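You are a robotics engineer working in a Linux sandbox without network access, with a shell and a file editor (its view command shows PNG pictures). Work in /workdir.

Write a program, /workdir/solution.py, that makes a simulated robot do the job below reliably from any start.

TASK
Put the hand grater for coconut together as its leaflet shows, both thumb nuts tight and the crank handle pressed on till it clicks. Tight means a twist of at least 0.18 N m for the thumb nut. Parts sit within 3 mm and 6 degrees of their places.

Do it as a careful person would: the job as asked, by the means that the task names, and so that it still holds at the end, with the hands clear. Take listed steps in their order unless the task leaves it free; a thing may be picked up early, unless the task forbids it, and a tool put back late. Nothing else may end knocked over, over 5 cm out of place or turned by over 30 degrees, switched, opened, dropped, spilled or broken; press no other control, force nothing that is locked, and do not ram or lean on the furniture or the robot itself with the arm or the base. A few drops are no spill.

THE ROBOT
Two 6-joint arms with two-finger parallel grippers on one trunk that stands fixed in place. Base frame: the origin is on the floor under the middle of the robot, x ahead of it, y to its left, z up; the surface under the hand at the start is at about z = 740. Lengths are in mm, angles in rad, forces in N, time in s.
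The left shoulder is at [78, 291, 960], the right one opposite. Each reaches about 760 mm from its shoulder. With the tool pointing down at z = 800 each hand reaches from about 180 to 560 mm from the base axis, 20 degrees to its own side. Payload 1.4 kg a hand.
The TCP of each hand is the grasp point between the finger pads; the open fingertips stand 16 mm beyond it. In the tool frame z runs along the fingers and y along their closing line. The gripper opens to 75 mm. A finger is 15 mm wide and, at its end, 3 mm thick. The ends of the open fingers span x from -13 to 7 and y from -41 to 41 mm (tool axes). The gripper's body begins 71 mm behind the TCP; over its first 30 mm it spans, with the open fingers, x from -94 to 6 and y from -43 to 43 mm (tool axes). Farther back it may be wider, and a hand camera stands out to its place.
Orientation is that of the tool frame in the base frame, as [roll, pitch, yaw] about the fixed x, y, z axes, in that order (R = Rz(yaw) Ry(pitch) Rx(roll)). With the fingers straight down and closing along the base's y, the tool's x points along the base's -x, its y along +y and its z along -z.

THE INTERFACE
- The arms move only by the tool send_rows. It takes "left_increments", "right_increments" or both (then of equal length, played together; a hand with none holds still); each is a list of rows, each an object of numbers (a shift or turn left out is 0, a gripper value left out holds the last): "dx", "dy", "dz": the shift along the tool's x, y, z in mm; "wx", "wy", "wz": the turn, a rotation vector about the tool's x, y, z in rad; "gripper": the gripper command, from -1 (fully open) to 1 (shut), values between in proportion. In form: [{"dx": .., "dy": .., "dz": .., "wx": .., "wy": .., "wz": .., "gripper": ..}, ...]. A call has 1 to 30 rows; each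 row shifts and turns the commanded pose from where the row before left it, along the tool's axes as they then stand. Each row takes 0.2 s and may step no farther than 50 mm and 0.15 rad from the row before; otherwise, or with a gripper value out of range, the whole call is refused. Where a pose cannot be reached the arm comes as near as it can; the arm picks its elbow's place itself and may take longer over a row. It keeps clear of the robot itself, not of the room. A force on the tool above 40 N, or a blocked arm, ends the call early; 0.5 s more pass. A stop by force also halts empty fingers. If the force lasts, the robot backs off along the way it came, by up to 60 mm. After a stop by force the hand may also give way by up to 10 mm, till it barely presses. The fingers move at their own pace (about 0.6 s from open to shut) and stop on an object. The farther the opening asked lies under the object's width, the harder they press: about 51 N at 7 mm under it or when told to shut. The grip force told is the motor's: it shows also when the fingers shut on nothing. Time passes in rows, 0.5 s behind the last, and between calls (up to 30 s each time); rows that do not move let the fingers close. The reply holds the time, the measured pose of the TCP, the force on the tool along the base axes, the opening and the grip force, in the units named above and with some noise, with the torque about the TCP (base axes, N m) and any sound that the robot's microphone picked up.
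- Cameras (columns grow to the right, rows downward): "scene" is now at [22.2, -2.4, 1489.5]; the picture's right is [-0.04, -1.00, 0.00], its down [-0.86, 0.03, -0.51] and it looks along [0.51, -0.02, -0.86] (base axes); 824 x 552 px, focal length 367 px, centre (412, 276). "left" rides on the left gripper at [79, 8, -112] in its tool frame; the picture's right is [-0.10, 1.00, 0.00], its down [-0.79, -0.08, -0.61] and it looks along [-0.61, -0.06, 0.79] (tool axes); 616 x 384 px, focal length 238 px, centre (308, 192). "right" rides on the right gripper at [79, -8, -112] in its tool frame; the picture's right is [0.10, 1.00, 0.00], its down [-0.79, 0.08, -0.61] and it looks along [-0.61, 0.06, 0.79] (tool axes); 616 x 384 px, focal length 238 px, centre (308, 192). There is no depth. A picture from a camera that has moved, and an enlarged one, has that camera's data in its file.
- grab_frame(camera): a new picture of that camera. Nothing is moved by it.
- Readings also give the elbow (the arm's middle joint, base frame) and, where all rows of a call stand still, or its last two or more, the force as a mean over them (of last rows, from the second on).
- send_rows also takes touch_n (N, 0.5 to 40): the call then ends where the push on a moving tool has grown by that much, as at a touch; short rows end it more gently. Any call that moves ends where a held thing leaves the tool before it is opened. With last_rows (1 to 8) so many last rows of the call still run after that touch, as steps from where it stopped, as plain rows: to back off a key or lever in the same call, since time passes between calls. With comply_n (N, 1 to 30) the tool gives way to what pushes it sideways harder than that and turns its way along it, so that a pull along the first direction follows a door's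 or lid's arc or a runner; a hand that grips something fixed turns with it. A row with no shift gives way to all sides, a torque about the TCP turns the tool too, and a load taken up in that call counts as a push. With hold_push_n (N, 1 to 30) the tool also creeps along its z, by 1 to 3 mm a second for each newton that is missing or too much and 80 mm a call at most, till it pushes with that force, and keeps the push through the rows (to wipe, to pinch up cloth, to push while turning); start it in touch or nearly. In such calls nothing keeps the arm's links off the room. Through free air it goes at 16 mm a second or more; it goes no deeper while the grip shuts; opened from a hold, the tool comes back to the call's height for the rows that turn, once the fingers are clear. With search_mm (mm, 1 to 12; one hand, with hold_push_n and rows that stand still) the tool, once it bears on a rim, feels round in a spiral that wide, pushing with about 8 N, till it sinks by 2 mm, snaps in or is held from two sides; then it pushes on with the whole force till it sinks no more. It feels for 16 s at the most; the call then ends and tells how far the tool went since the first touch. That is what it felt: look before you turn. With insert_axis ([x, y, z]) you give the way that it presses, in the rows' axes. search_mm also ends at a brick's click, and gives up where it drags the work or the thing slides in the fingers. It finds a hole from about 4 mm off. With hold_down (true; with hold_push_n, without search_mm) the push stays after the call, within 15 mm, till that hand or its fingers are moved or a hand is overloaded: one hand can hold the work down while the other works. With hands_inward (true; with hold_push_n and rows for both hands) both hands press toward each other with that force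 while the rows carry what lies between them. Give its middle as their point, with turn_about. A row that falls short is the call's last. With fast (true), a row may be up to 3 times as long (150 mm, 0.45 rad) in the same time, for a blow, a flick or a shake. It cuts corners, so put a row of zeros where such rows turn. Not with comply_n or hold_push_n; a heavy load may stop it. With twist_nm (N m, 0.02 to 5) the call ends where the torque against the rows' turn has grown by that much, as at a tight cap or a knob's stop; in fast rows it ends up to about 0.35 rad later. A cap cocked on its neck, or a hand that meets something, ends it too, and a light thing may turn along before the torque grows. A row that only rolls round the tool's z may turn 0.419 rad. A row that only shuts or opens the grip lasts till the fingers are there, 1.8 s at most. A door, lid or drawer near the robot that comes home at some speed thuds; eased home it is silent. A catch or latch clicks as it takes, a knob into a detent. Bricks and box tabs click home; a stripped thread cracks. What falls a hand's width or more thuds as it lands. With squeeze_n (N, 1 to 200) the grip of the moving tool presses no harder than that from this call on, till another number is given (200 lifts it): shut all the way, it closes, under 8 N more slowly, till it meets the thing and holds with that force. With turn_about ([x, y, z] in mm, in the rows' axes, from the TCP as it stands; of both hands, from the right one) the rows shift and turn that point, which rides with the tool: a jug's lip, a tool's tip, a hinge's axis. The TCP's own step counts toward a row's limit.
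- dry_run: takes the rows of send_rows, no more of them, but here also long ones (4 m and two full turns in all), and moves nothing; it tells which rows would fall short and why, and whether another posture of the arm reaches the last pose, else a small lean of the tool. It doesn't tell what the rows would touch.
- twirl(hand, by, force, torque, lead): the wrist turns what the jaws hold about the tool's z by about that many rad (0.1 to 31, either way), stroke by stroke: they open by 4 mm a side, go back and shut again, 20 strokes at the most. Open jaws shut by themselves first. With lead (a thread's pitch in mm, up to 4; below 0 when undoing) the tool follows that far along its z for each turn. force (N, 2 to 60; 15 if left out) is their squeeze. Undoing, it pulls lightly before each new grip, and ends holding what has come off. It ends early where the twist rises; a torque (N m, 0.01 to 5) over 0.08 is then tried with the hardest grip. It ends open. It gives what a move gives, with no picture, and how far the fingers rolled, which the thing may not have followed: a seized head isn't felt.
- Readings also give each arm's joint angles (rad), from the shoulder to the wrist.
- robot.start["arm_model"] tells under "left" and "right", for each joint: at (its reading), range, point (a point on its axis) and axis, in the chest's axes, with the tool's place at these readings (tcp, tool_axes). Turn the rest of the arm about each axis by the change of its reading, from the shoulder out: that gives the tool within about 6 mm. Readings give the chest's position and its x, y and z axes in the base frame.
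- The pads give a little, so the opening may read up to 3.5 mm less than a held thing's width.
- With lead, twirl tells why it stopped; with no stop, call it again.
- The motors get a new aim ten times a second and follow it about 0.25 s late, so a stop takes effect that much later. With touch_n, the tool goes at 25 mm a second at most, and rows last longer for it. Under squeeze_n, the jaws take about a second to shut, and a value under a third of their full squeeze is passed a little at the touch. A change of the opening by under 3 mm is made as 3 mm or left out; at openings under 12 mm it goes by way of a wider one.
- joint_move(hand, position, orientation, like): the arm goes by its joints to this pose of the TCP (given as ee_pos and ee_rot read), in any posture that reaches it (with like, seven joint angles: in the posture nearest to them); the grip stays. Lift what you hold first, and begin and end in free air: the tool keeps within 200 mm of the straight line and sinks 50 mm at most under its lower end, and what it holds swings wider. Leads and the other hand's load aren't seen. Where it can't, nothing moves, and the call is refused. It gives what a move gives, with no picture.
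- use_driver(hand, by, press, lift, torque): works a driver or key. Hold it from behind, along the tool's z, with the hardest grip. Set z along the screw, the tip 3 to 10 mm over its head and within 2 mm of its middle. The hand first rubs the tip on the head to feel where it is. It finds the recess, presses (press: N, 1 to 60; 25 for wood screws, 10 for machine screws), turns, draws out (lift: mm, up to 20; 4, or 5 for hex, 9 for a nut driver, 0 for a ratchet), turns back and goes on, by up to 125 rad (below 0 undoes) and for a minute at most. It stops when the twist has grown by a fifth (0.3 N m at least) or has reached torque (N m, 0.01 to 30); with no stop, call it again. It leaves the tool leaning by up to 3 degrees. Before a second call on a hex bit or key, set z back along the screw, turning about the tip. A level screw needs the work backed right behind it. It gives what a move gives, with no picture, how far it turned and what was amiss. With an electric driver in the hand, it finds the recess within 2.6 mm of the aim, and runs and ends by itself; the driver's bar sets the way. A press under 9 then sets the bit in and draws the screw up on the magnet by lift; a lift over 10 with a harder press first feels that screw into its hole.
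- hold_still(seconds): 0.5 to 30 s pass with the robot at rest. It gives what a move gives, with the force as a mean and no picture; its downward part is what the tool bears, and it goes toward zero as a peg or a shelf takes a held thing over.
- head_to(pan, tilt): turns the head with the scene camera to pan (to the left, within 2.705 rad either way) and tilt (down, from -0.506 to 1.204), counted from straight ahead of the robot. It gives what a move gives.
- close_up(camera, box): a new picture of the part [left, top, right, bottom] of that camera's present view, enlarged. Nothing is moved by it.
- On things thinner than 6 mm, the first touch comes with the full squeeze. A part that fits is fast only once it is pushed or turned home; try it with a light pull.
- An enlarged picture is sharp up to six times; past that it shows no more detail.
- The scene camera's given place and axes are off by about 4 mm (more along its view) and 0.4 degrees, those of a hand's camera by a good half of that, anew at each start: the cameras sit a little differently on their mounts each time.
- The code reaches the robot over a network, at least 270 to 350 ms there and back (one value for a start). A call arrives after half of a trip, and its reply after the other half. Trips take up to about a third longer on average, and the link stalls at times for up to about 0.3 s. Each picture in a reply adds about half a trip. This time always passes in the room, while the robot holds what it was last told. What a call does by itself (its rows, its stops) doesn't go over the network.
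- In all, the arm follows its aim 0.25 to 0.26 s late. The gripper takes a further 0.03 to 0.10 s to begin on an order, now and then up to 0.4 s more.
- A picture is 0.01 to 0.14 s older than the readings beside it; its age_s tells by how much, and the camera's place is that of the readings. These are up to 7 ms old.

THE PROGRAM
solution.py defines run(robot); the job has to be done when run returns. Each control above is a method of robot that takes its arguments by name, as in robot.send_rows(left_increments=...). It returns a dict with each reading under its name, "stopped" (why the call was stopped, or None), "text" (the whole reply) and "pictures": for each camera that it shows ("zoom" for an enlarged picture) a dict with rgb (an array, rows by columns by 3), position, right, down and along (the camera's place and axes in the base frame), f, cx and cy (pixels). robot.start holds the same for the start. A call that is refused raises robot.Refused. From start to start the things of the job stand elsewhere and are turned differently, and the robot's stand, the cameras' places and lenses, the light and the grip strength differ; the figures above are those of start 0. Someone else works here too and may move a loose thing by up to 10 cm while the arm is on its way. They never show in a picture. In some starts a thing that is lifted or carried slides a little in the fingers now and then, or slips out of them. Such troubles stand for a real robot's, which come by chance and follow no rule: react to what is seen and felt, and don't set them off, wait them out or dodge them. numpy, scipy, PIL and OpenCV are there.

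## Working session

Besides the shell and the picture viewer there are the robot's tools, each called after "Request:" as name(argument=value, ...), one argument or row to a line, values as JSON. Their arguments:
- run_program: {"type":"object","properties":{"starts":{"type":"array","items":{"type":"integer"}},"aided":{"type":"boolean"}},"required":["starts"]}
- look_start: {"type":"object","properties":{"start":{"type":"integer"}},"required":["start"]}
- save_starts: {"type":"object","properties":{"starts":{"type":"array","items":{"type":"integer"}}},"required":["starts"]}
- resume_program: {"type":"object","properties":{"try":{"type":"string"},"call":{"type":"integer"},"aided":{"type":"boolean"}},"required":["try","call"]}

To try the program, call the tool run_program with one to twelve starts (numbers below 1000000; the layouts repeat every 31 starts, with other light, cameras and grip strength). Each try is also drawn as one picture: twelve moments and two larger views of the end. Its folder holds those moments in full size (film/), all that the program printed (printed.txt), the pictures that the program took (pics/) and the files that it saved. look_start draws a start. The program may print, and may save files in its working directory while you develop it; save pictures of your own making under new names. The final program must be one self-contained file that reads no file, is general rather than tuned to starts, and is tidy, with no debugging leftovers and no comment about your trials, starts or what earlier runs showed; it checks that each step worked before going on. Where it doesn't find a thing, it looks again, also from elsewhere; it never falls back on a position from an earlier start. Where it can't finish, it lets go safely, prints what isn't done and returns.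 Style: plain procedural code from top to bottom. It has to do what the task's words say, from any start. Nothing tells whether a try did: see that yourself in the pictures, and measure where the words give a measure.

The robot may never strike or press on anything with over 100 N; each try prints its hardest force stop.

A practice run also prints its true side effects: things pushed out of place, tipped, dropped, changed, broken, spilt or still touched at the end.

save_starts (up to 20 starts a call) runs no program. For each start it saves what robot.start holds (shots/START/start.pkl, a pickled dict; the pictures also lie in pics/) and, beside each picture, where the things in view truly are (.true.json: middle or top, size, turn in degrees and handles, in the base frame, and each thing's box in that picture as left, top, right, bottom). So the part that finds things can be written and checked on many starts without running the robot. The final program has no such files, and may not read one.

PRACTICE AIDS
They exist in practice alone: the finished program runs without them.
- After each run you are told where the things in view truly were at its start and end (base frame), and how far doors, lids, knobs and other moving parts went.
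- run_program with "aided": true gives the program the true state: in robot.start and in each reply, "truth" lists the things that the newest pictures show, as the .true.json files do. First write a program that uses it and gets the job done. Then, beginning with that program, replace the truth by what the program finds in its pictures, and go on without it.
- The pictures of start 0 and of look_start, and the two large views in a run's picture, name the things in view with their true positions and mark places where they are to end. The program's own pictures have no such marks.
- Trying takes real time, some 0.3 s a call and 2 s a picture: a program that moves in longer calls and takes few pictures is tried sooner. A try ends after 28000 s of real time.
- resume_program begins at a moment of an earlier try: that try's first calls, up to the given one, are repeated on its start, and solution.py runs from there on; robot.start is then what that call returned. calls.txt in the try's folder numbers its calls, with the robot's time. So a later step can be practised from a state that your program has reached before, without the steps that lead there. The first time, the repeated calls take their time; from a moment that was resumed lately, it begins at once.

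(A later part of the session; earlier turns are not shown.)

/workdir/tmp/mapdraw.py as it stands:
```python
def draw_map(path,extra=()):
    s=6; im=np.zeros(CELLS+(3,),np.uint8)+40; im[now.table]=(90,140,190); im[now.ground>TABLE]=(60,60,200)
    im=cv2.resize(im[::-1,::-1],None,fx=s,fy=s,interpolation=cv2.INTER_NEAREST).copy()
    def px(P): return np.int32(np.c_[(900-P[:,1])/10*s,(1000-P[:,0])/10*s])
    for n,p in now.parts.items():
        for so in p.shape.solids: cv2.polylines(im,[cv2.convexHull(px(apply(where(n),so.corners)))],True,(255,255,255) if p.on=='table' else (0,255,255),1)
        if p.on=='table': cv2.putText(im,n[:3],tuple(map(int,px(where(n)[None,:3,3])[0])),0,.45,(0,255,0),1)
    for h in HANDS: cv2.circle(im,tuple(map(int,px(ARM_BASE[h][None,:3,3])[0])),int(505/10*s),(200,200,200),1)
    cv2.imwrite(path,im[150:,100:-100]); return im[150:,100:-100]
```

```bash
cd /workdir; cat src/m8a_tow.py src/m9_run.py
```

```text
# ---------------------------------------------------------------- drawing the frame nearer
#
# The thumb nuts are hard to fit with the arm stretched, so a frame that stands far off is slid into easy reach.

EASY_REACH, LIFT = 475., 8.


def farthest_stud(shift):
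    studs = apply(where('frame'), [(60, 55, 0), (-60, -55, 0)]) + shift
    return np.min([norm((studs - ARM_BASE[hand][:3, 3])[:, :2], axis=1) for hand in HANDS], 0).max()


def corridor(shift):
    """The cells that the frame comes near when it is slid by that much."""
    corners = apply(where('frame'), SHAPES['frame'].solids[0].corners)
    return footprint(Bag(corners=np.r_[corners, corners + shift]), np.eye(4), 2)


def tow_grip(shift, skip):
    """The best hand and grip to slide the frame by that much, or None. The named parts will be out of the way."""
    take = where('frame') @ np.array([grip.T for grip in GRIPS['frame']])
    load = [name for name, part in now.parts.items() if part.on == 'frame']
    pull, best = unit(shift) * (10 + 2 * len(load)) + UP * LIFT, None
    things, others = obstacles(skip), obstacles([*skip, *load, 'frame'])
    for hand in HANDS:
        bent = np.abs([wind_up(inv(ARM_BASE[hand]) @ shifted(take, shift * s), pull) for s in (0, 1)]).max((0, 2))
        costs = (take_costs(hand, take) + strain(hand, [take, shifted(take, shift)], pull) + strain(hand, pick_poses(shifted(take, shift)))
                 + np.where(bent < .4, (bent / .2) ** 2, np.inf)
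                 + (np.cross(take[:, :3, 3] - where('frame')[:3, 3], unit(shift))[:, 2] / 60) ** 2)
        for k in np.argsort(costs)[:8]:
            if costs[k] < (best.cost if best else np.inf):
                grip = GRIPS['frame'][k]
                cost = costs[k] + crowding(pick_poses(take[k])[:3], grip.opening, things)
                cost += crowding([shifted(take[k], shift * s + UP * dz) for s in (.3, .6, 1) for dz in (0, -12)], grip.opening, others)
                if cost < (best.cost if best else np.inf):
                    best = Bag(hand=hand, grip=grip, cost=cost, shift=shift, force=pull @ unit(shift))
    return best


def easy_to_take(name, things, limit):
    """Whether some grip takes a loose part from among these things for less than that cost."""
    grips = GRIPS[kind_of(name)]
    take = where(name) @ np.array([grip.T for grip in grips])
    costs = np.min([take_costs(hand, take) for hand in HANDS], 0)
    return any(costs[g] + crowding(pick_poses(take[g])[:3], grips[g].opening, things) < limit for g in np.argsort(costs)[:40])


def hemmed_in(name, built, limits):
    """Whether the frame, with the things to be built on it, makes it cost more than a limit to take a loose part."""
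    others = obstacles([n for n, part in now.parts.items() if 'frame' in (n, part.on)])
    return gap(where(name), where('frame'))[0] < 280 and any(
        not easy_to_take(name, obstacles() + built, limit) and easy_to_take(name, others, limit - .7) for limit in limits)


def after_tow(shift, loose):
    """With the frame slid by that much: whether the crank can be pressed on, and which of the loose parts are hemmed in."""
    frame = now.parts['frame']
    home, frame.pose = frame.pose, shifted(frame.pose, shift)
    fits = any(crank_cost(S) < np.inf for S in HALF_TURNS)
    hemmed = [name for name in loose if fits and hemmed_in(name, [], (4, 20))]
    frame.pose = home
    return fits, hemmed


def tow_plan(gone):
    """Where to slide the frame, how, and which parts are in its way; or None if it is best left where it is.

    The parts named as gone can be fitted first, so it costs nothing if they are in the way.
    """
    def stretch(shift):
        return max(farthest_stud(shift) - EASY_REACH, 0) / 20

    loose = {name: footprint(part.shape, where(name)) for name, part in now.parts.items() if part.on == 'table' and name != 'frame'}
    free, here, choices = now.table & (now.ground <= TABLE), corridor(0), []
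    for x, y in product(range(-240, 1, 15), range(-210, 211, 15)):
        shift = np.array([x, y, 0.])
        cost = 1 + stretch(shift) + norm(shift) / 150
        if cost < stretch(0) and free[corridor(shift) & ~here].all():
            way = corridor(shift) & ~here
            blockers = [name for name, cells in loose.items() if (cells & way).any()]
            choices.append((cost + .7 * len(set(blockers) - set(gone)), shift, blockers))
    choices, tries = sorted((choice for choice in choices if choice[0] < stretch(0)), key=lambda choice: choice[0]), 0
    while choices and tries < 60:
        (_, shift, blockers), tries = choices.pop(0), tries + 1
        plan = tow_grip(shift, blockers)
        fits, hemmed = after_tow(shift, [name for name in loose if name not in blockers]) if plan else (False, [])
        if fits:
            plan.blockers = {name: corridor(shift) | cells_near(where('frame')[:3, 3] + shift, 180 * (name in hemmed))
                             for name in blockers + hemmed}
            stuck = {name for name, keep_clear in plan.blockers.items()
                     if name not in gone and not set_down_plan(name, spots(name, keep_clear))}
            if not stuck:
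                return plan
            choices = [choice for choice in choices if not stuck & set(choice[2]) or norm(choice[1] - shift) > 50]
    return None


def tow(hand, grip, shift, force):
    """Pinch a wall and pull, as hard as it takes and a little upward, till the frame has come that far."""
    reach_for(hand, 'frame', grip)
    now.failed.pop()
    set_grip(hand, 0, squeeze_n=200)
    if abs(opening_of(hand) - grip.width) > 4:
        raise Trouble('the fingers did not close well on the frame')
    start, frame, most = tool(hand), now.parts['frame'], force + 7
    home, force = frame.pose, force - 6
    for _ in range(24):
        come = (tool(hand)[:3, 3] - start[:3, 3]) * (1, 1, 0)
        if (shift - come) @ unit(shift) < 8:
            break
        step = unit(shift - come) * min(20, norm(shift - come))
        pull = unit(step) * force + UP * LIFT
        blocked = play(hand, straight(hand, order_for(hand, shifted(start, come + step), pull), 12.), ends_by='blocked')
        moved = (tool(hand)[:3, 3] - start[:3, 3]) * (1, 1, 0) - come
        say('tow', come + moved, force, err(hand, shifted(start, come + moved)), truth_of('grater frame'))
        force += np.clip(.12 * (step - moved) @ unit(step), -2, 2)
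        frame.pose = shifted(home, come + moved)
        now.way_back[hand] = backed(shifted(start, come + moved), AHEAD)
        doubt_more('frame', flat_spread(where('frame'), 2, .02))
        if blocked or force > most:
            break
    slide(hand, axes(*start[:3, :3].T, tool(hand)[:3, 3]), step=15.)
    set_grip(hand, grip.opening)
    slide(hand, now.way_back.pop(hand), step=12.)
    must_see(hand, 'frame')


def draw_near(gone=()):
    """Slide the frame nearer if that is worth it and need not wait for the parts named as gone; but not ever again."""
    while now.towing < 4 and (plan := tow_plan(gone)) and not plan.blockers.keys() & gone:
        say('TOW', plan.hand, plan.shift, list(plan.blockers), untwist(plan.grip.T), round(plan.cost, 1), farthest_stud(0), farthest_stud(plan.shift))
        now.towing += .3 if plan.blockers else 1
        if plan.blockers:
            move_aside(*next(iter(plan.blockers.items())))
        else:
            now.pan_is_home = False
            tow(plan.hand, plan.grip, plan.shift, plan.force)


# ---------------------------------------------------------------- the steps that need the frame near

def fit_pan(name):
    if now.parts[name].on != 'frame':
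        if now.parts[name].on == 'table' and not nudge_plan([where('frame') @ pose((0, 0, 18))]):
            draw_near()
        lay_pan()
    if not nudge_plan([where(name), where('frame') @ pan_home()]):
        draw_near()
    centre_pan()


def bring_frame(_):
    """Blocks that are in the way are fitted first if the hands reach both slots. Sliding shakes the pan about."""
    blocks = [name for name in ('block 1', 'block 2') if now.parts[name].on == 'table']
    reached = blocks and put_costs(GRIPS['block'], block_goals(), HANDS).min((0, 2)).reshape(-1, 2).min(1).max() < 2.5
    draw_near(blocks if reached else ())
    if not now.pan_is_home:
        note_pan(0, 2.5, 0)
        centre_pan()


def fit_roller(name):
    """Parts that the grater would hem in are moved off while they can still be taken."""
    built = [(SHAPES['roller'], where('frame') @ S @ pose((0, 0, 100))) for S in HALF_TURNS]
    for loose in NAMES[NAMES.index(name) + 1:]:
        if now.parts[name].on == 'table' and hemmed_in(loose, built, (2.2, 4, 20)):
            plan = set_down_plan(loose, spots(loose, cells_near(where('frame')[:3, 3], 190)))
            if plan:
                move(loose, plan)
        if loose == 'hopper':
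            built.append((SHAPES[loose], where('frame') @ pose((0, 0, 128))))
    seat(name, roller_goals)
# ---------------------------------------------------------------- after a trouble

def put_back(hand):
    """Lower what a hand holds, in whatever pose, to where it was picked up."""
    name = held_by(hand)
    approach(hand, shifted(now.picked_at[hand], UP * 35))
    ease(hand, shifted(now.picked_at[hand], UP * 2), step=6., shake=.5)
    now.grip[hand] = Bag(width=opening_of(hand), loose=opening_of(hand) + 14)
    let_go(hand, 'table')
    now.lost.add(name)


def draw_back(hand):
    """Bring a hand out of wherever it is, and see whether and how it still holds its part."""
    name = held_by(hand)
    if name:
        call('hold_still', seconds=.8)
        doubt_more(name, grip_spread(relative(name), 3, .08))
        now.lost.discard(name)
        if opening_of(hand) < EMPTY:
            note(name, 'table', where(name), spread(1, .01))
            now.sag[hand] = now.bare_sag[hand]
            now.lost.add(name)
    if hand in now.way_back:
        if not held_by(hand):
            slide(hand, tool(hand))
            set_grip(hand, opening_of(hand) + 14)
        slide(hand, now.way_back.pop(hand), step=12.)
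    if held_by(hand) and not look(hand, name):
        put_back(hand)


def find_frame(places):
    """Look for a frame that has been moved; what is on it has gone along."""
    riders = {name: now.parts.pop(name) for name in list(now.parts) if now.parts[name].on == 'frame'}
    before = now.parts.pop('frame')
    try:
        for hand, T in places:
            look_from(hand, T)
            look(hand)
            if spot(now.view, 'frame', OUTLINES['frame']):
                for rider in riders.values():
                    rider.pose = HALF_TURNS[int(where('frame')[:3, 0] @ before.pose[:3, 0] < 0)] @ rider.pose
                return
    finally:
        now.parts = {'frame': before, **riders, **now.parts}
    raise Trouble('the frame cannot be found')


def find_again(name):
    """Look for a lost part from high up: first where it was, then all around."""
    near = where(name)[:3, 3]
    in_air = now.parts[name].on == 'table' and apply(where(name), now.parts[name].shape.corners)[:, 2].min() > TABLE + 6
    places = sorted(viewpoints(), key=lambda place: -seen_well(*place, near) + norm(place[1][:3, 3] - near) / 1000)
    for hand, T in places[:0 if in_air else 2 if now.parts[name].on == 'table' else 5]:
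        look_from(hand, T)
        if look(hand, name):
            return
    if name == 'frame':
        return find_frame(places[:6])
    del now.parts[name]
    survey(near=near)


def recover():
    for hand in HANDS:
        draw_back(hand)
    while now.lost:
        find_again(now.lost.pop())
    survey()


def persist(step, name):
    """Do a step; after a trouble, learn anew how things stand and try again."""
    for tries in range(6):
        try:
            if tries:
                recover()
            return step(name)
        except (Trouble, ValueError) as why:
            print(f'{name}: {why}')
            say('TROUBLE', name, why, '' if isinstance(why, Trouble) else __import__('traceback').format_exc())
    raise Trouble(f'the {name} could not be fitted')


def finish():
    """Set down what is still held, and take the hands away."""
    for hand in HANDS:
        try:
            draw_back(hand)
            if held_by(hand):
                plan = set_down_plan(held_by(hand), spots(held_by(hand)))
                if plan:
                    put_down(hand, plan.goal)
            park(hand)
        except Trouble as why:
            print(why)


# ---------------------------------------------------------------- the job

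def find_parts(_):
    first = [(hand, viewpoint(hand, *place)) for hand in HANDS for place in ((25, 0, 0), (30, 1, 95), (25, 1, -95), (-20, 1, 0))]
    map_table(survey(first))


STEPS = [('parts', find_parts),
         ('pan', fit_pan),
         ('frame', bring_frame),
         ('block 1', lambda name: seat(name, block_goals)),
         ('block 2', lambda name: seat(name, block_goals)),
         ('frame', bring_frame),
         ('roller', fit_roller),
         ('hopper', lambda name: seat(name, hopper_goals, .5, 3.)),
         ('nut 1', fit_nut),
         ('nut 2', fit_nut),
         ('crank', fit_crank),
         ('pusher', lambda name: seat(name, pusher_goals))]


def run(robot):
    begin(robot)
    to_do = list(STEPS)
    try:
        while to_do:
            name, step = to_do[0]
            persist(step, name)
            say('DONE', name)
            to_do.pop(0)
    except Exception as why:
        print(why)
        say('GIVE UP', __import__('traceback').format_exc())
    finish()
    print('Not done: ' + ', '.join(name for name, _ in to_do) if to_do else 'The grater is put together.')
```

```bash
cd /workdir; cat src/m8_steps.py; cat tmp/p1.py
```

```text
# ---------------------------------------------------------------- the catch pan

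def pan_goals():
    """The gripper is too wide for the walls, so the pan is set down short, if need be with its far end raised."""
    goals = [goal_on('frame', S @ pose((0, -72, 22.5), (pitch * DEG, 0, 0)) @ pose((0, 72 - short, 0)) @ turn,
                     S[:3, :3] @ (0, -45, 120), pitch / 25 + short / 100)
             for S in HALF_TURNS for turn in HALF_TURNS for short in (30, 36, 44, 53) for pitch in (0, 8, 15)]
    others = obstacles(['pan', 'frame'])
    return [goal for goal in goals if room_for(SHAPES['pan'], goal.T, others) > 3]


def nudge_plan(ends):
    """A hand and a pose, on the pan, in which shut fingers press on its floor while the pan has these poses."""
    things, best = obstacles(['pan']), None
    for y in (0, 15, -15, 30, -30):
        for tip in grips_at((0, y, 0), (1, 0, 0), 0, 0, tilts=range(-45, 46, 5), beyond=16, cost=abs(y) / 60):
            tip.T = shifted(tip.T, UP * (3 - apply(tip.T, gripper_shape(0).corners)[:, 2].min()))
            for hand in HANDS:
                cost = tip.cost + strain(hand, [S @ T for S in ends for T in (tip.T, backed(tip.T, 50))])
                if cost < (best.cost if best else np.inf):
                    cost += sum(crowding([shifted(S @ tip.T, UP * 8), backed(S @ tip.T, 50)], 0, things + [(SHAPES['pan'], S)])
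                                for S in ends)
                    if cost < (best.cost if best else np.inf):
                        best = Bag(hand=hand, T=tip.T, cost=cost)
    return best


def pan_home():
    return pose((0, 0, 18)) @ HALF_TURNS[int(relative('pan')[0, 0] < 0)]


def note_pan(shift, mm, ridge):
    """Note the pan anew, shifted on the frame: with one end on the ridge at that side (1 or -1), or flat (0)."""
    T = inv(where('frame')) @ shifted(where('pan'), shift)
    y = ridge * max(ridge * T[1, 3], 2.5) if ridge else np.clip(T[1, 3], -2, 2)
    tilt = 4.5 / (132 - min(abs(y), 60)) * ridge
    T = pose((T[0, 3], y, 18 + 65 * abs(tilt)), (tilt, 0, 0)) @ pose(w=(0, 0, np.arctan2(T[1, 0], T[0, 0])))
    note('pan', 'frame', T, spread((min(mm, 2.5), mm if ridge else 1.5, .2), (.003, .003, .025)))


def pan_ridge():
    """The side at which the pan is seen to lie on a ridge, or 0."""
    lean = relative('pan')[1, 2]
    return -np.sign(lean) * (abs(lean) > .55 * DEG)


def pan_within(mm):
    off, turned = miss('pan', goal_on('frame', pan_home(), UP))
    return norm(off[:2]) < mm and abs(off[2]) < 1.2 and abs(turned[2]) < 4 * DEG and not pan_ridge()


def nudge_pan(hand, tip, force=3.5):
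    """Press on the pan's floor, draw the pan off the ridge and up to the other one, then to the middle."""
    def way_home():
        return where('frame')[:3, :3] @ (miss('pan', goal_on('frame', pan_home(), UP))[0] * (-1, -1, 0))

    ease(hand, tip, -UP * force, step=5.)
    look(hand, 'pan', 'frame')
    turned, friction = tool(hand)[:3, :3].T, 2.
    for tries in range(12):
        way, ridge, before = way_home(), pan_ridge(), tool(hand)[:3, 3]
        say('pan', rel('pan'), 'friction', round(friction, 1), 'tip', (inv(where('pan')) @ tool(hand))[:3, 3])
        if norm(way) < 1 + .06 * tries and not ridge:
            break
        last = ridge and norm(way) < 22
        step = way - where('frame')[:3, 1] * ridge * 9 if last else way * min(1, 25 / norm(way), 1 - 8 * abs(ridge) / norm(way))
        ease(hand, axes(*turned, before + step), unit(step) * friction - UP * force, step=5.)
        moved = (tool(hand)[:3, 3] - before) * (1, 1, 0)
        note_pan(moved, 1 + .3 * norm(moved), 0 if last else ridge)
        look(hand, 'pan', 'frame')
        if not last:
            friction = np.clip(friction + np.clip(.25 * (step - way + way_home()) @ unit(step), -.6, .6), 0, 4)
    here = axes(*turned, tool(hand)[:3, 3])
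    ease(hand, here, shake=.7)
    slide(hand, shifted(here, UP * 20), step=8.)
    note_pan(0, 1.5, pan_ridge())
    must_see(hand, 'pan', 'frame')


def centre_pan():
    """Look at the pan from close by and, unless it lies flat in the middle, bring it there."""
    plan = nudge_plan([where('pan'), where('frame') @ pan_home()])
    if not plan:
        raise Trouble('no hand reaches into the pan')
    say('nudge', plan.hand, plan.cost, untwist(plan.T))

    def tip():
        return where('frame') @ axes(*pan_home()[:3, :3].T, relative('pan')[:3, 3]) @ plan.T

    park(other(plan.hand))
    approach(plan.hand, backed(tip(), 50), 0)
    must_see(plan.hand, 'pan', 'frame')
    ease_in_air(plan.hand, shifted(tip(), UP * 8), step=15.)
    must_see(plan.hand, 'pan', 'frame')
    say('pan before', rel('pan'))
    if not pan_within(1.7):
        nudge_pan(plan.hand, tip())
    say('pan after', rel('pan'))
    slide(plan.hand, backed(tip(), 50))
    now.pan_is_home = pan_within(2.2)
    if not now.pan_is_home:
        raise Trouble('the pan is not in the middle')


def lay_pan():
    plan = fetch('pan', pan_goals)
    put_in(plan.hand, plan.goal, 1.2, 1., near=2.5)
    let_go(plan.hand, 'frame')
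    note_pan(0, 2.5, np.sign(relative('pan')[1, 3]))
    must_see(plan.hand, 'pan', 'frame')


# ---------------------------------------------------------------- blocks, roller, hopper and pusher

def seat(name, goals, deg=1., near=1.2):
    """Put a part in from above, let it go and see that it stays there. One that does not counts as loose again."""
    if now.parts[name].on != 'frame':
        plan = fetch(name, goals)
        put_in(plan.hand, plan.goal, .8, deg, near=near)
        now.last_goal = plan.goal
        let_go(plan.hand, 'frame')
        must_see(plan.hand, name, 'frame')
    off, turned = miss(name, now.last_goal)
    say('seated', name, off, turned / DEG)
    if abs(off[2]) > near + 1 or norm(off) > 6:
        note(name, 'table', where(name), spread(1.5, .03))
        raise Trouble(f'the {name} is not down in its place')
    note(name, 'frame', inv(where('frame')) @ where(now.last_goal.on) @ now.last_goal.pose, spread(.7, .01))


def free_sides(kind):
    """The ends of the frame that still lack a block, or a nut, as half turns."""
    taken = [np.sign(relative(n)[0, 3]) for n, part in now.parts.items() if kind_of(n) == kind and part.on == 'frame']
    return [S for S in HALF_TURNS if np.sign(S[0, 0]) not in taken]


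def block_goals():
    return [goal_on('frame', S @ pose((60, 0, 82)) @ turn, UP * 68) for S in free_sides('block') for turn in HALF_TURNS]


def roller_goals():
    """The long end goes to a side at which the crank can be pressed on."""
    goals = []
    for S in HALF_TURNS:
        cost = min(crank_cost(S), 20)
        goals += [goal_on('frame', S @ pose((0, 0, 100)) @ turn, UP * 62, cost) for turn in spins((1, 0, 0), 15)]
    return [goal for goal in goals if goal.cost < min(g.cost for g in goals) + 1.1]


def hopper_goals():
    return [goal_on('frame', S @ pose((0, 0, 128)), UP * 40) for S in HALF_TURNS]


def pusher_goals():
    return [goal_on('hopper', S @ pose((0, 0, 5.5)), UP * 64) for S in HALF_TURNS]


# ---------------------------------------------------------------- the thumb nuts

NUT_LOOSE, NUT_TIGHT, PITCH = 137., 130.4, 1.


def nut_goals():
    return [goal_on('frame', S @ pose((60, 55, NUT_LOOSE)) @ turn, UP * 30) for S in free_sides('nut') for turn in spins(UP, 15)]


def stroke_plan(name):
    """The hand, the grip and the arc of angles with which a nut on its stud is turned fastest, or None."""
    best, angles, things = None, np.arange(0, 720, 5), obstacles([name])
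    turns = where('frame') @ pose((*relative(name)[:2, 3], NUT_TIGHT)) @ np.array(spins(UP, 5))
    for tilt in range(-70, 31, 10):
        grip = grips_at((0, 0, 22.5), (0, 1, 0), 26.8, 42, tilts=[tilt], beyond=7)[0]
        T, clear = turns @ grip.T, {}
        for hand in HANDS:
            good = strain(hand, [T, shifted(T, UP * 8), backed(T, 25)]) < .95
            if best and good.sum() * 5 <= best.worth:
                continue
            for k in np.flatnonzero(good):
                if k not in clear:
                    clear[k] = hand_room(T[k], grip.opening, things) > 3
                good[k] = clear[k]
            run = 0
            for angle, fine in zip(angles, np.tile(good, 2)):
                run = run + 5 if fine else 0
                worth = min(run - 5, 150) * (1 - abs(tilt) / 250)
                if worth > (best.worth if best else 15):
                    best = Bag(hand=hand, grip=grip, first=angle, last=angle - min(run - 5, 150), worth=worth)
    return best


def tighten(name):
    """Turn a nut down its stud stroke by stroke, till it is seen to be seated and withstands a firm twist."""
    place = relative(name)[:3, 3]
    place = np.array([60 * np.sign(place[0]), 55 * np.sign(place[0]), np.clip(place[2], NUT_TIGHT, NUT_LOOSE)])
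    note(name, 'frame', pose(place), spread((.5, .5, 1.5), .005))
    plan = stroke_plan(name)
    if not plan:
        make_way(name, lambda: stroke_plan(name))
        raise Trouble(f'no hand can turn the {name}')
    say('STROKES', plan.hand, plan.first, plan.last, untwist(plan.grip.T))
    hand = plan.hand

    def at(angle):
        return where('frame') @ pose(relative(name)[:3, 3], UP * angle * DEG) @ plan.grip.T

    def arc(start, end, step, push=None):
        count = int(abs(end - start) / step) + 2
        return [now.order[hand]] + [order_for(hand, at(angle), push) for angle in np.linspace(start, end, count)[1:29]]

    park(other(hand))
    approach(hand, backed(at(plan.first), 25), plan.grip.opening)
    must_see(hand, name, 'frame')
    turned, unseen, resisted, stuck = 0., np.inf, False, 0
    while turned < 12 * 360 and stuck < 5:
        if unseen > 280 or resisted:
            ease_in_air(hand, at(plan.first), step=12.)
            doubt_more('frame', flat_spread(where('frame'), 1.5, .015))
            must_see(hand, name, 'frame')
            unseen = 0
        final = resisted and relative(name)[2, 3] < NUT_TIGHT + 3
        if final:
            resisted = play(hand, arc(plan.first, max(plan.last, plan.first - 55), 2.), 0, 'torque', twist_nm=.4, squeeze_n=35)
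        else:
            stroke = arc(plan.first, plan.last, 8., -UP * 1.5 * (relative(name)[2, 3] > NUT_LOOSE - 1.5))
            resisted = play(hand, stroke, 0, 'torque', twist_nm=.25, squeeze_n=20)
        if abs(opening_of(hand) - plan.grip.width) > 4:
            raise Trouble(f'the fingers did not close well on the {name}')
        R = where('frame')[:3, :3].T @ tool(hand)[:3, :3] @ plan.grip.T[:3, :3].T
        by = (plan.first - np.arctan2(R[1, 0], R[0, 0]) / DEG + 30) % 360 - 30
        if resisted: say('stroke', round(turned), round(by), final, resisted, rel(name)[2], now.reply[hand + '_torque'])
        if final and resisted:
            set_grip(hand, plan.grip.opening)
            return slide(hand, backed(tool(hand), 25), step=10.)
        turned, unseen, stuck = turned + by, unseen + by, stuck + 1 if by < 10 else 0
        now.parts[name].pose[2, 3] -= min(PITCH * by / 360, relative(name)[2, 3] - NUT_TIGHT)
        doubt_more(name, spread((0, 0, by / 150), 0))
        play(hand, arc(plan.first - by, plan.first, 8.), plan.grip.opening)
    raise Trouble(f'the {name} does not get tight')


def fit_nut(name):
    if now.parts[name].on != 'frame':
        plan = fetch(name, nut_goals)
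        put_in(plan.hand, plan.goal, .8, 1.5, pushes=(1, 2, 3), near=2.5)
        let_go(plan.hand, 'frame')
    tighten(name)


# ---------------------------------------------------------------- the crank

CRANK_LOOSE, CRANK_HOME = 88., 86.5


def crank_side():
    return HALF_TURNS[int(relative('roller')[0, 0] < 0)]


def crank_zone(S):
    return footprint(Bag(corners=box(70, 175, -75, 75, 0, 1).corners), where('frame') @ S)


def pusher_in_way(S):
    return (crank_zone(S) & footprint(SHAPES['pusher'], where('pusher'))).any()


def crank_goals(S=None):
    """The crank slides freely up to here; S is the half turn that leads to the roller's long end."""
    S = crank_side() if S is None else S
    goals = [goal_on('frame', S @ pose((CRANK_LOOSE, 0, 100)) @ turn, S[:3, :3] @ (40, 0, 0), (1 - turn[2, 2]) / 3, push=25.)
             for turn in spins((1, 0, 0), 15)]
    return [goal for goal in goals if min(room_for(SHAPES['crank'], shifted(goal.T, goal.above * k), []) for k in (0, 1)) > 4]


def crank_cost(S):
    """What it will cost to press the crank on at that end of the frame."""
    goals, grips = crank_goals(S), [grip for grip in GRIPS['crank'] if over_table(resting('crank', lies_as('crank')), grip)]
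    things = [(SHAPES[kind], where('frame') @ pose(p)) for kind, p in (
        ('frame', (0, 0, 0)), ('hopper', (0, 0, 128)), ('nut', (60, 55, NUT_TIGHT)), ('nut', (-60, -55, NUT_TIGHT)))]
    costs = put_costs(grips, goals, HANDS).min(0)
    for k, g in zip(*np.unravel_index(np.argsort(costs, axis=None)[:40], costs.shape)):
        cost = costs[k, g] + crowding(put_poses(goals[k], grips[g]), grips[g].loose, things)
        if cost < np.inf:
            return cost + (0 if choose('crank', goals) else 1) + pusher_in_way(S)
    return np.inf


def press_home(hand, goal):
    """Press the held crank on in short pushes, each firmer than the last, till it clicks."""
    now.heard = ''
    for force in (22, 23.5, 25, 27, 29):
        rest, firm, peak = [order_for(hand, aim(hand, goal), toward(goal) * f) for f in (2, 16, force)]
        rise = paced([now.order[hand], firm], 20.) + [firm] + paced([firm, peak], 20.) + [peak] * 2
        play(hand, rise + paced([peak, rest], 30.), ends_by='blocked')
        say('pressed', force, now.heard)
        if 'snap' in now.heard or 'click' in now.heard:
            return
        doubt_more('frame', flat_spread(where('frame'), 3, .01))
        doubt_more('crank', grip_spread(relative('crank'), 1, .02))
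        must_see(hand, 'crank', 'frame')
    raise Trouble('the crank does not click')


def fit_crank(_):
    if pusher_in_way(crank_side()):
        move_aside('pusher', crank_zone(crank_side()))
    plan = fetch('crank', crank_goals)
    put_in(plan.hand, plan.goal, 1., 1., pushes=(3, 6), near=2.5)
    press_home(plan.hand, plan.goal)
    doubt_more('frame', flat_spread(where('frame'), 2, .01))
    look(plan.hand, 'crank', 'frame')
    now.heard = ''
    let_go(plan.hand, 'frame')
    note('crank', 'frame', crank_side() @ pose((CRANK_HOME, 0, 100)), spread(1.5, (.2, .02, .02)))
    if 'thud' in now.heard:
        must_see(plan.hand, 'crank')
"""python tmp/p1.py K,K | RUN.START,... [map]: virtual planner from truth layouts or from a run's first checkpoint"""
import sys,glob
exec(open('/workdir/dev/sv.py').read())
exec(open('/workdir/tmp/mapdraw.py').read())
def say(*a): pass
LOG=[]; IMS=[]
def move(name,plan): note(name,'table',plan.goal.T,spread(.1,.001)); LOG.append(f'({name[:3]} {plan.hand[0]}{plan.cost:.0f})')
def tow(hand,grip,shift,force):
    a=farthest_stud(0); now.parts['frame'].pose=shifted(now.parts['frame'].pose,shift); LOG.append(f'TOW {hand[0]}{np.arccos(-grip.T[2,2])/DEG:.0f} {shift[0]:.0f},{shift[1]:.0f} {a:.0f}>{farthest_stud(0):.0f}')
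def pick(hand,name,grip): pass
def virtual(name,goals):
    try: p=fetch(name,goals)
    except Trouble as e: LOG.append(name[:2]+' FAIL'); return
    note(name,'frame',inv(where('frame'))@p.goal.T,spread(.1,.001)); LOG.append(f'{name[:2]} {p.hand[0]}{p.cost:.1f}'+(f'/{np.arccos(-p.grip.T[2,2])/DEG:.0f}' if name[:2] in('nu','ho') else '')+(f'/p{abs(np.arcsin(p.goal.pose[2,1]))/DEG:.0f}' if name=='pan' else '')); return p
def seat(name,goals,*a): virtual(name,goals)
def load(k):
    if '.' in k:
        run,s=k.split('.'); cks=glob.glob(f'/workdir/runs/{int(run):03d}_start{s}/ck*.pkl')
        restore(Bag(start={}),min(cks,key=lambda f:int(f.split('ck')[-1][:-4])))
    else: setup(int(k))
def whole():
    try:
        (nudge_plan([where('frame') @ pose((0, 0, 18))]) or draw_near()); virtual('pan',pan_goals); p=nudge_plan([where('pan'), where('frame') @ pan_home()]); LOG.append('n'+(f'{p.hand[0]}{p.cost:.1f}' if p else 'FAIL')); note('pan','frame',pan_home(),spread(.1,.001))
        draw_near(); p=nudge_plan([where('pan')]); LOG.append('n'+(f'{p.hand[0]}{p.cost:.1f}' if p else 'FAIL'))
        if 'map' in sys.argv: IMS.append(draw_map('tmp/a.png'))
        for n,step in STEPS[3:]:
            if 'nut' in n:
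                if virtual(n,nut_goals):
                    p=stroke_plan(n) or make_way(n,lambda:stroke_plan(n)) or stroke_plan(n); LOG.append(f'[{p.hand[0]}{np.arccos(-p.grip.T[2,2])/DEG:.0f}/{p.first-p.last}]' if p else '[FAIL]')
            elif n=='crank':
                if pusher_in_way(crank_side()): move_aside('pusher', crank_zone(crank_side()))
                virtual(n,crank_goals)
            else: step(n)
    except Trouble as e: LOG.append('FAIL '+str(e))
if __name__=='__main__':
  for k in sys.argv[1].split(','):
    t0=time.time(); LOG.clear(); load(k)
    if 'map' in sys.argv: IMS.append(draw_map('tmp/a.png'))
    whole()
    print(k,*LOG,'%.0fs'%(time.time()-t0),flush=True)
  if IMS: cv2.imwrite('tmp/a.png',np.vstack([np.hstack(IMS[i:i+2]) for i in range(0,len(IMS),2)]))
```

```bash
cd /workdir; cat src/m0_head.py src/m1_geometry.py src/m2_parts.py src/m3_arms.py
```

```text
"""Puts the hand grater for coconut together in the order of its leaflet.

The hand cameras find the parts and measure them against models of their edges. Each measure also
corrects a model of how the soft arms' true poses differ from their readings. Lengths are in mm.
"""
from functools import lru_cache
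from itertools import product
from types import SimpleNamespace as Bag

import cv2
import numpy as np
from numpy.linalg import inv, norm
from scipy.spatial.transform import Rotation

TABLE = 740.
HANDS = ('left', 'right')
PAINTS = ('red', 'brass', 'black', 'steel', 'wood')
UP = np.array([0., 0., 1.])
DEG = np.pi / 180

# What is known while the program runs; run() fills it.
now = Bag()


class Trouble(Exception):
    """A move did not go as meant."""


# ---------------------------------------------------------------- geometry

def rot(w):
    return cv2.Rodrigues(np.asarray(w, float))[0]


def rotvec(R):
    return Rotation.from_matrix(R).as_rotvec()


def unit(v):
    return v / np.maximum(np.linalg.norm(v, axis=-1, keepdims=True), 1e-12)


def pose(p=(0, 0, 0), w=(0, 0, 0)):
    """A 4x4 pose from a shift and a rotation vector."""
    T = np.eye(4)
    T[:3, :3], T[:3, 3] = rot(w), p
    return T


def twist(x):
    return pose(x[:3], x[3:])


def untwist(T):
    return np.r_[T[:3, 3], rotvec(T[:3, :3])]


def apply(T, P):
    """Points P under a pose, or under a stack of poses."""
    P = np.asarray(P, float)
    if P.ndim == 1:
        return T[..., :3, :3] @ P + T[..., :3, 3]
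    return P @ np.swapaxes(T[..., :3, :3], -1, -2) + T[..., None, :3, 3]


def shifted(T, d):
    """A pose, or a stack of poses, shifted along the outer axes."""
    T = T.copy()
    T[..., :3, 3] += d
    return T


def axes(x, y, z, p):
    T = np.eye(4)
    T[:3] = np.c_[x, y, z, p]
    return T


def gap(A, B):
    """Distance and angle between two poses."""
    d = untwist(inv(A) @ B)
    return norm(d[:3]), norm(d[3:])


def loft(rings, paint='steel', bevel=0., crease=.6):
    """A convex solid through rings of corners: its face planes, and its edges with their two faces."""
    rings = np.asarray(rings, float)
    corners, after = rings.reshape(-1, 3), np.roll(rings, -1, 1)
    middle = corners.mean(0)
    sides = unit(np.cross(after[1:] - rings[:-1], rings[1:] - after[:-1]))
    sides *= np.sign(np.sum(sides * (rings[:-1] + after[1:] - 2 * middle), -1))[..., None]
    caps = [unit(np.cross(ring, np.roll(ring, -1, 0)).sum(0)) for ring in (rings[0], rings[-1])]
    caps = [n * np.sign(n @ (ring.mean(0) - middle)) for n, ring in zip(caps, (rings[0], rings[-1]))]
    faces = np.concatenate([np.tile(caps[0], rings[:1, :, :1].shape), sides, np.tile(caps[1], rings[:1, :, :1].shape)])
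    a, b, n1, n2 = [np.concatenate(pair).reshape(-1, 3) for pair in (
        (rings, rings[:-1]), (after, rings[1:]), (faces[:-1], np.roll(sides, 1, 1)), (faces[1:], sides))]
    normals = np.concatenate([sides.reshape(-1, 3), caps])
    return Bag(a=a, b=b, n1=n1, n2=n2, sharp=np.sum(n1 * n2, 1) < np.cos(crease), normals=normals,
               offsets=(corners @ normals.T).max(0), corners=corners, middle=middle,
               radius=norm(corners - middle, axis=1).max(), paint=paint, bevel=bevel)


def prism(outline, low, high, axis=2, **look):
    return loft([np.insert(np.asarray(outline, float), axis, h, axis=1) for h in (low, high)], **look)


def box(x0, x1, y0, y1, z0, z1, **look):
    return prism([(x0, y0), (x1, y0), (x1, y1), (x0, y1)], z0, z1, **look)


def lathe(profile, at=(0, 0), axis=2, sides=24, **look):
    """A round solid from (height, radius) pairs."""
    t = np.arange(sides) * 2 * np.pi / sides
    return loft([np.insert(np.c_[np.cos(t), np.sin(t)] * r + at, axis, h, axis=1) for h, r in profile], **look)


def clearance(solids, P, far=40.):
    """About how far each point lies outside the solids (below 0 inside), up to far."""
    d = np.full(len(P), far)
    for s in solids:
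        near = np.flatnonzero(np.sum((P - s.middle) ** 2, 1) < (s.radius + far) ** 2)
        if len(near):
            d[near] = np.minimum(d[near], (P[near] @ s.normals.T - s.offsets).max(1))
    return d


def hidden(solids, P, eye, margin):
    """Which of the sight lines from P to eye pass through a solid that is grown by margin."""
    hit = np.zeros(len(P), bool)
    rays = unit(P - eye)
    for s in solids:
        to = s.middle - eye
        near = np.flatnonzero(~hit & (to @ to - (rays @ to) ** 2 < (s.radius + 2 * abs(margin)) ** 2))
        if len(near):
            a, b = P[near] @ s.normals.T - s.offsets - margin, s.normals @ eye - s.offsets - margin
            t = a / np.where(np.abs(a - b) < 1e-9, 1e-9, a - b)
            enter = np.where(a > 0, np.where(b <= 0, t, 9), 0).max(1)
            hit[near] = enter < np.where((a <= 0) & (b > 0), t, 1).min(1)
    return hit


def shape(solids, step=1.5):
    """A body made of solids: points along its true edges, without the seams between the solids."""
    columns = []
    for s in solids:
        length = norm(s.b - s.a, axis=1)
        count = np.maximum(1, np.round(length / step)).astype(int)
        e = np.repeat(np.arange(len(count)), count)
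        along = (np.concatenate([np.arange(k) for k in count]) + .5) / count[e]
        columns.append((s.a[e] + along[:, None] * (s.b - s.a)[e], unit(s.b - s.a)[e], s.n1[e], s.n2[e], s.sharp[e],
                        (length / count)[e], np.full(len(e), s.bevel), np.full(len(e), PAINTS.index(s.paint))))
    p, t, n1, n2, sharp, length, bevel, paint = [np.concatenate(c) for c in zip(*columns)]
    hollow, left, right = [clearance(solids, p + .2 * unit(d), 1.) < 0 for d in (n1 + n2, n1 - n2, n2 - n1)]
    k = np.where(hollow, (left != right) & sharp, ~left & ~right)
    corners = np.concatenate([s.corners for s in solids])
    dots = np.concatenate([corners, p[k]])
    return Bag(solids=solids, corners=corners, dots=dots[np.unique(np.round(dots / 6), axis=0, return_index=True)[1]],
               p=p[k], t=t[k], n1=n1[k], n2=n2[k], sharp=sharp[k], length=length[k], bevel=(bevel * ~hollow)[k],
               hollow=hollow[k], paint=paint[k])


# ---------------------------------------------------------------- the parts

def frame_solids():
    """x runs along the roller."""
    solids = [box(-100, 100, -80, 80, 0, 18, paint='red', bevel=3.)]
    for s in (1, -1):
        solids.append(box(s * 52, s * 68, -68, 68, 18, 82, paint='red', bevel=.7))
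        for t in (1, -1):
            pillar = [(t * 14.5, 82), (t * 68, 82), (t * 68, 128), (t * 17.5, 128), (t * 14.5, 125)]
            solids.append(prism(pillar, s * 52, s * 68, axis=0, paint='red', bevel=.7))
        solids.append(lathe([(128, 3), (143, 3), (144, 2)], at=(s * 60, s * 55), sides=12))
        solids.append(box(-30, 30, s * 67.5, s * 73, 18, 22.3, paint='red', bevel=.8))
    return solids


def pan_solids():
    def rounded(x, y, r):
        t = np.linspace(0, np.pi / 2, 5)
        return np.concatenate([np.c_[np.cos(t + k * np.pi / 2), np.sin(t + k * np.pi / 2)] * r + (a * (x - r), b * (y - r))
                               for k, (a, b) in enumerate([(1, 1), (-1, 1), (-1, -1), (1, -1)])])
    outer, inner = rounded(48, 65, 9.5), rounded(45.4, 62.4, 6.9)
    return [prism(rounded(45.8, 62.8, 7.3), 0, 2.6)] + [prism([outer[k - 1], outer[k], inner[k], inner[k - 1]], 1.6, 36, bevel=.15)
                                     for k in range(len(outer))]


def block_solids():
    look = dict(paint='brass', bevel=.3)
    solids = [box(-8.7, 8.7, -6.5, 6.5, 0, 12, **look)]
    for t in (1, -1):
        solids.append(prism([(t * 6.5, 0), (t * 14, 0), (t * 14, 44), (t * 9.5, 44), (t * 6.5, 40)], -8.7, 8.7, axis=0, **look))
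        solids += [box(s * 8.7, s * 11.5, t * 10, t * 20, 0, 44, **look) for s in (1, -1)]
    return solids


def roller_solids():
    """x runs from the drum's middle to the long end."""
    return [lathe([(a, r), (b, r)], axis=0, sides=sides, bevel=.4) for a, b, r, sides in (
        (-44.5, 44.5, 23, 36), (-47, -44.5, 11, 24), (44.5, 47, 11, 24), (-76, -47, 6, 20), (47, 106, 6, 20))]


def hopper_solids():
    solids = [box(-70, 70, -68, -25.5, 0, 2.5, bevel=.2), box(-70, 70, 25.5, 68, 0, 2.5, bevel=.2)]
    for s in (1, -1):
        solids += [box(s * 30.5, s * 70, -25.5, 25.5, 0, 2.5, bevel=.2), box(-33, 33, s * 25.5, s * 28, 2.5, 50, bevel=.3),
                   box(s * 30.5, s * 33, -25.5, 25.5, 2.5, 50, bevel=.3), lathe([(2.4, 4), (2.7, 4)], at=(s * 60, s * 55), sides=12)]
    return solids


def nut_solids():
    return [lathe([(0, 7.8), (14, 7.8)], paint='black', bevel=.5), lathe([(14, 13.4), (27.6, 13.4)], paint='black', bevel=.7)]


def crank_solids():
    """x runs from the bore's mouth outward; the arm hangs along -z."""
    return [lathe([(0, 13.1), (25, 13.1)], axis=0, paint='black', bevel=.7),
            box(18.4, 25, -6.8, 6.8, -65, -11.3, paint='black', bevel=.7),
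            lathe([(25, 7), (29, 10.2), (65, 10.2), (69, 7)], at=(0, -55), axis=0, paint='wood', crease=1.2)]


def pusher_solids():
    knob = [(64.5, 10.5), (65.1, 12.8), (66.8, 14.4), (69, 15), (78, 15), (80.2, 14.4), (81.9, 12.8), (82.5, 10.5)]
    return [box(-27.5, 27.5, -24, 24, 0, 46, paint='wood', bevel=1.5), box(-34, 34, -29, 29, 46, 52, paint='wood', bevel=.5),
            lathe([(52, 10.5), (64.5, 10.5)], paint='wood', sides=16), lathe(knob, paint='wood')]


SHAPES = {kind: shape(solids()) for kind, solids in dict(
    frame=frame_solids, pan=pan_solids, block=block_solids, roller=roller_solids, hopper=hopper_solids,
    nut=nut_solids, crank=crank_solids, pusher=pusher_solids).items()}
NAMES = ('frame', 'pan', 'block 1', 'block 2', 'roller', 'hopper', 'nut 1', 'nut 2', 'crank', 'pusher')


def kind_of(name):
    return name.split()[0]


# ---------------------------------------------------------------- the arms

ARM_BASE = {'left': pose((60, 300, 960)), 'right': pose((60, -300, 960))}
UPPER_ARM, FOREARM, WRIST, CROOK = 264., 252.3, 73.8, .2402
TCP = np.array([44., 0., 166.6])
JOINT_LOW = np.array([-2.58, -1.536, CROOK, -1.536, -1.536, -2.059])
JOINT_HIGH = np.array([2.58, 2.059, 3.054, 1.536, 1.536, 2.059])
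STIFFNESS = np.array([80., 80., 80., 10., 10., 10.]) * 1000


def chain(q):
    """The tool's pose over the arm's base."""
    return (pose(w=(0, 0, q[0])) @ pose((20, 0, 0), (0, q[1], 0)) @ pose((0, 0, UPPER_ARM), (0, q[2] - CROOK, 0))
            @ pose((0, 0, FOREARM), (0, q[3] + CROOK, 0)) @ pose((0, 0, WRIST), (q[4], 0, 0))
            @ pose(w=(0, 0, q[5])) @ pose(TCP))


def joints(T):
    """The joint angles for a tool pose, or a stack of them, over the arm's base. Out of reach, the elbow overstretches."""
    W, x, z = apply(T, -TCP), T[..., :3, 0], T[..., :3, 2]
    turn = np.arctan2(W[..., 1], W[..., 0])
    c, s = np.cos(turn), np.sin(turn)
    lean = np.arctan2(z[..., 0] * c + z[..., 1] * s, z[..., 2]) % (2 * np.pi)
    r, h = np.hypot(W[..., 0], W[..., 1]) - 20 - WRIST * np.sin(lean), W[..., 2] - WRIST * np.cos(lean)
    k = (r * r + h * h - UPPER_ARM ** 2 - FOREARM ** 2) / (2 * UPPER_ARM * FOREARM)
    bend = np.arccos(np.clip(k, -1, 1))
    shoulder = np.arctan2(r, h) - np.arctan2(FOREARM * np.sin(bend), UPPER_ARM + FOREARM * np.cos(bend))
    ex = np.stack([np.cos(lean) * c, np.cos(lean) * s, -np.sin(lean)], -1)
    return np.stack([turn, shoulder, bend + CROOK - np.sqrt(2 * np.maximum(k - 1, 0)), lean - shoulder - bend - CROOK,
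                     np.arcsin(np.clip(z[..., 0] * s - z[..., 1] * c, -1, 1)),
                     np.arctan2(np.sum(x * np.cross(z, ex), -1), np.sum(x * ex, -1))], -1)


def wind_up(T, push):
    """How far the joints give when the tool, at a pose or a stack of poses over the arm's base, pushes with a force."""
    slopes = np.stack([joints(T @ twist(d)) - joints(T) for d in np.eye(6) * 1e-6], -2) / 1e-6
    force = np.einsum('...ji,...j->...i', T[..., :3, :3], push)
    return np.einsum('...ij,...j->...i', np.linalg.pinv(slopes)[..., :3], force) / STIFFNESS


def finger_solids(opening):
    solids = [box(-97, 12, -46, 46, -90, -61)]
    for s in (1, -1):
        rings = [[(x, s * (opening / 2 + y), z) for x, y in ((6, 0), (6, thick), (back, thick), (back, 0))]
                 for z, back, thick in ((16, -8, 3), (0, -19, 5), (-15, -33, 9), (-33, -50, 17), (-53, -94, 24), (-63, -94, 24))]
        solids += [loft(pair) for pair in zip(rings, rings[1:])]
    return solids


@lru_cache(None)
def gripper_shape(opening):
    """The fingers, the motor, and the camera on its rod."""
    return shape(finger_solids(opening) + [box(-98, -8, -34, 34, -215, -90), box(-8, 66, -17, 17, -134, -106),
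                                           box(66, 109, -29, 29, -139, -96)], step=6.)


# ---------------------------------------------------------------- what is known, as one Kalman filter
#
# For each hand: steady errors of its joints, passing errors of its joints, a shift of its base and a shift
# of its camera. For each part: a shift from its noted pose, which is told on the table, the frame or a hand.

SLOT = {name: slice(a, a + n) for name, a, n in
        [(hand, 24 * i, 24) for i, hand in enumerate(HANDS)] + [(name, 48 + 6 * i, 6) for i, name in enumerate(NAMES)]}
PASSING = np.array([.25, .3, .3, .4, .45, .6]) * DEG


def read_pose(reply, hand):
    return pose(reply[hand + '_ee_pos'], Rotation.from_euler('xyz', reply[hand + '_ee_rot']).as_rotvec())


def camera_pose(picture):
    u, _, v = np.linalg.svd(np.c_[picture['right'], picture['down'], picture['along']])
    return axes(*(u @ v).T, picture['position'])


def begin(robot):
    start = robot.start
    now.robot, now.reply, now.heard = robot, start, ''
    now.parts, now.unsure, now.lost, now.towing = {}, {}, set(), 0
    now.grip, now.picked_at, now.bare_sag, now.way_back, now.failed = {}, {}, {}, {}, []
    now.ground = np.full(CELLS, TABLE)
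    now.x = np.zeros(SLOT[NAMES[-1]].stop)
    now.P = np.zeros((len(now.x), len(now.x)))
    now.read = {hand: read_pose(start, hand) for hand in HANDS}
    now.mount = {hand: inv(now.read[hand]) @ camera_pose(start['pictures'][hand]) for hand in HANDS}
    now.lens = {hand: Bag(f=p['f'], centre=np.array([p['cx'], p['cy']])) for hand, p in start['pictures'].items()}
    now.seen_at = {hand: read_joints(hand) for hand in HANDS}
    now.order, now.sag = dict(now.seen_at), {hand: Bag(by=np.zeros(6), at=np.zeros(6)) for hand in HANDS}
    for hand in HANDS:
        now.P[SLOT[hand], SLOT[hand]] = np.diag(np.r_[[2.5 * DEG] * 6, PASSING, [25] * 3, [DEG] * 3, [2] * 3, [.3 * DEG] * 3] ** 2)
        H = slope(lambda: tool(hand), [hand])
        absorb(H, np.diag([1 / 12 ** 2] * 3 + [0] * 3), np.zeros(6))


def read_joints(hand):
    return joints(inv(ARM_BASE[hand]) @ now.read[hand])


def arm_errors(hand):
    k = now.x[SLOT[hand]]
    return ARM_BASE[hand] @ twist(k[12:18]), k[:6] + k[6:12]


def tool(hand):
    """Where the tool truly is."""
    base, errors = arm_errors(hand)
    return base @ chain(read_joints(hand) + errors)


def mount(hand):
    return now.mount[hand] @ twist(now.x[SLOT[hand]][18:])


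def camera(hand):
    return tool(hand) @ mount(hand)


def least_bend(hand, turn):
    """An arm near its full stretch is unsteady. The shift of its base counts toward the stretch."""
    x, y = now.x[SLOT[hand]][12:14]
    return CROOK + 2 * np.arccos((505 - np.maximum(x * np.cos(turn) + y * np.sin(turn), -6)) / (UPPER_ARM + FOREARM))


def joint_room(hand, T, push=None):
    """How far the joints stay from their limits (rad) at a true tool pose, or at each of a stack of them."""
    base, errors = arm_errors(hand)
    true = joints(inv(base) @ T) + (0 if push is None else wind_up(inv(base) @ T, push))
    room = np.minimum(true - errors - JOINT_LOW, JOINT_HIGH - true + errors)
    room[..., 2] = np.minimum(room[..., 2], (true[..., 2] - least_bend(hand, true[..., 0])) / 2 + .04)
    return room.min(-1)


def where(name):
    """The pose of a part, a tool or the table."""
    if name == 'table':
        return np.eye(4)
    return tool(name) if name in HANDS else where(now.parts[name].on) @ relative(name)


def relative(name):
    return now.parts[name].pose @ twist(now.x[SLOT[name]])


def spread(mm, rad):
    """The doubt in a pose, as a covariance, from its spread along and about the axes."""
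    return np.diag(np.r_[np.broadcast_to(mm, 3), np.broadcast_to(rad, 3)] ** 2)


def seen_from(T, doubt):
    """A doubt in the axes of the pose T."""
    back = inv(T)
    change = np.kron(np.eye(2), back[:3, :3])
    change[:3, 3:] = np.cross(back[:3, 3], back[:3, :3].T).T
    return change @ doubt @ change.T


def flat_spread(T, mm, rad):
    """The doubt in the pose T of a thing that may have slid and turned on a level face."""
    return seen_from(shifted(T, -T[:3, 3]), spread((mm, mm, .15), (.002, .002, rad)))


def grip_spread(T, mm, rad):
    """The doubt in the pose T, in a tool's axes, of a thing that may have slid and turned between the pads."""
    return seen_from(T, spread((mm, .1 + mm / 8, mm), (rad / 4, rad, rad / 4)))


def note(name, on, T, doubt):
    """Note a part anew at the pose T on its carrier, with that much doubt in its own axes."""
    now.parts[name] = Bag(on=on, pose=T, shape=SHAPES[kind_of(name)])
    k = SLOT[name]
    now.x[k] = now.P[k] = now.P[:, k] = 0
    now.P[k, k] = doubt


def doubt_more(name, doubt):
    now.P[SLOT[name], SLOT[name]] += doubt


def slope(pose_now, names):
    """How a pose changes, in its own axes, with the filter's numbers for these hands and parts."""
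    H, back = np.zeros((6, len(now.x))), inv(pose_now())
    for name in set(names) & set(SLOT):
        for i in range(SLOT[name].start, SLOT[name].stop):
            now.x[i] += 1e-6
            D = back @ pose_now() / 1e-6
            now.x[i] -= 1e-6
            H[:, i] = D[0, 3], D[1, 3], D[2, 3], D[2, 1], D[0, 2], D[1, 0]
    return H


def absorb(H, weight, pull):
    """Take in a measure of a pose, given by its information matrix and vector."""
    gain = now.P @ H.T @ inv(np.eye(6) + weight @ H @ now.P @ H.T)
    now.x += gain @ pull
    now.P -= gain @ weight @ H @ now.P
    now.P = (now.P + now.P.T) / 2


def fade(hand):
    """The passing errors of the joints change as the arm moves."""
    q = read_joints(hand)
    moved = norm(q - now.seen_at[hand])
    keep = np.exp(-moved / 1.2 - .1 * min(1, moved / .03))
    k = slice(SLOT[hand].start + 6, SLOT[hand].start + 12)
    now.x[k] *= keep
    now.P[k] *= keep
    now.P[:, k] *= keep
    now.P[k, k] += np.diag(PASSING ** 2) * (1 - keep ** 2)
    now.seen_at[hand] = q
```

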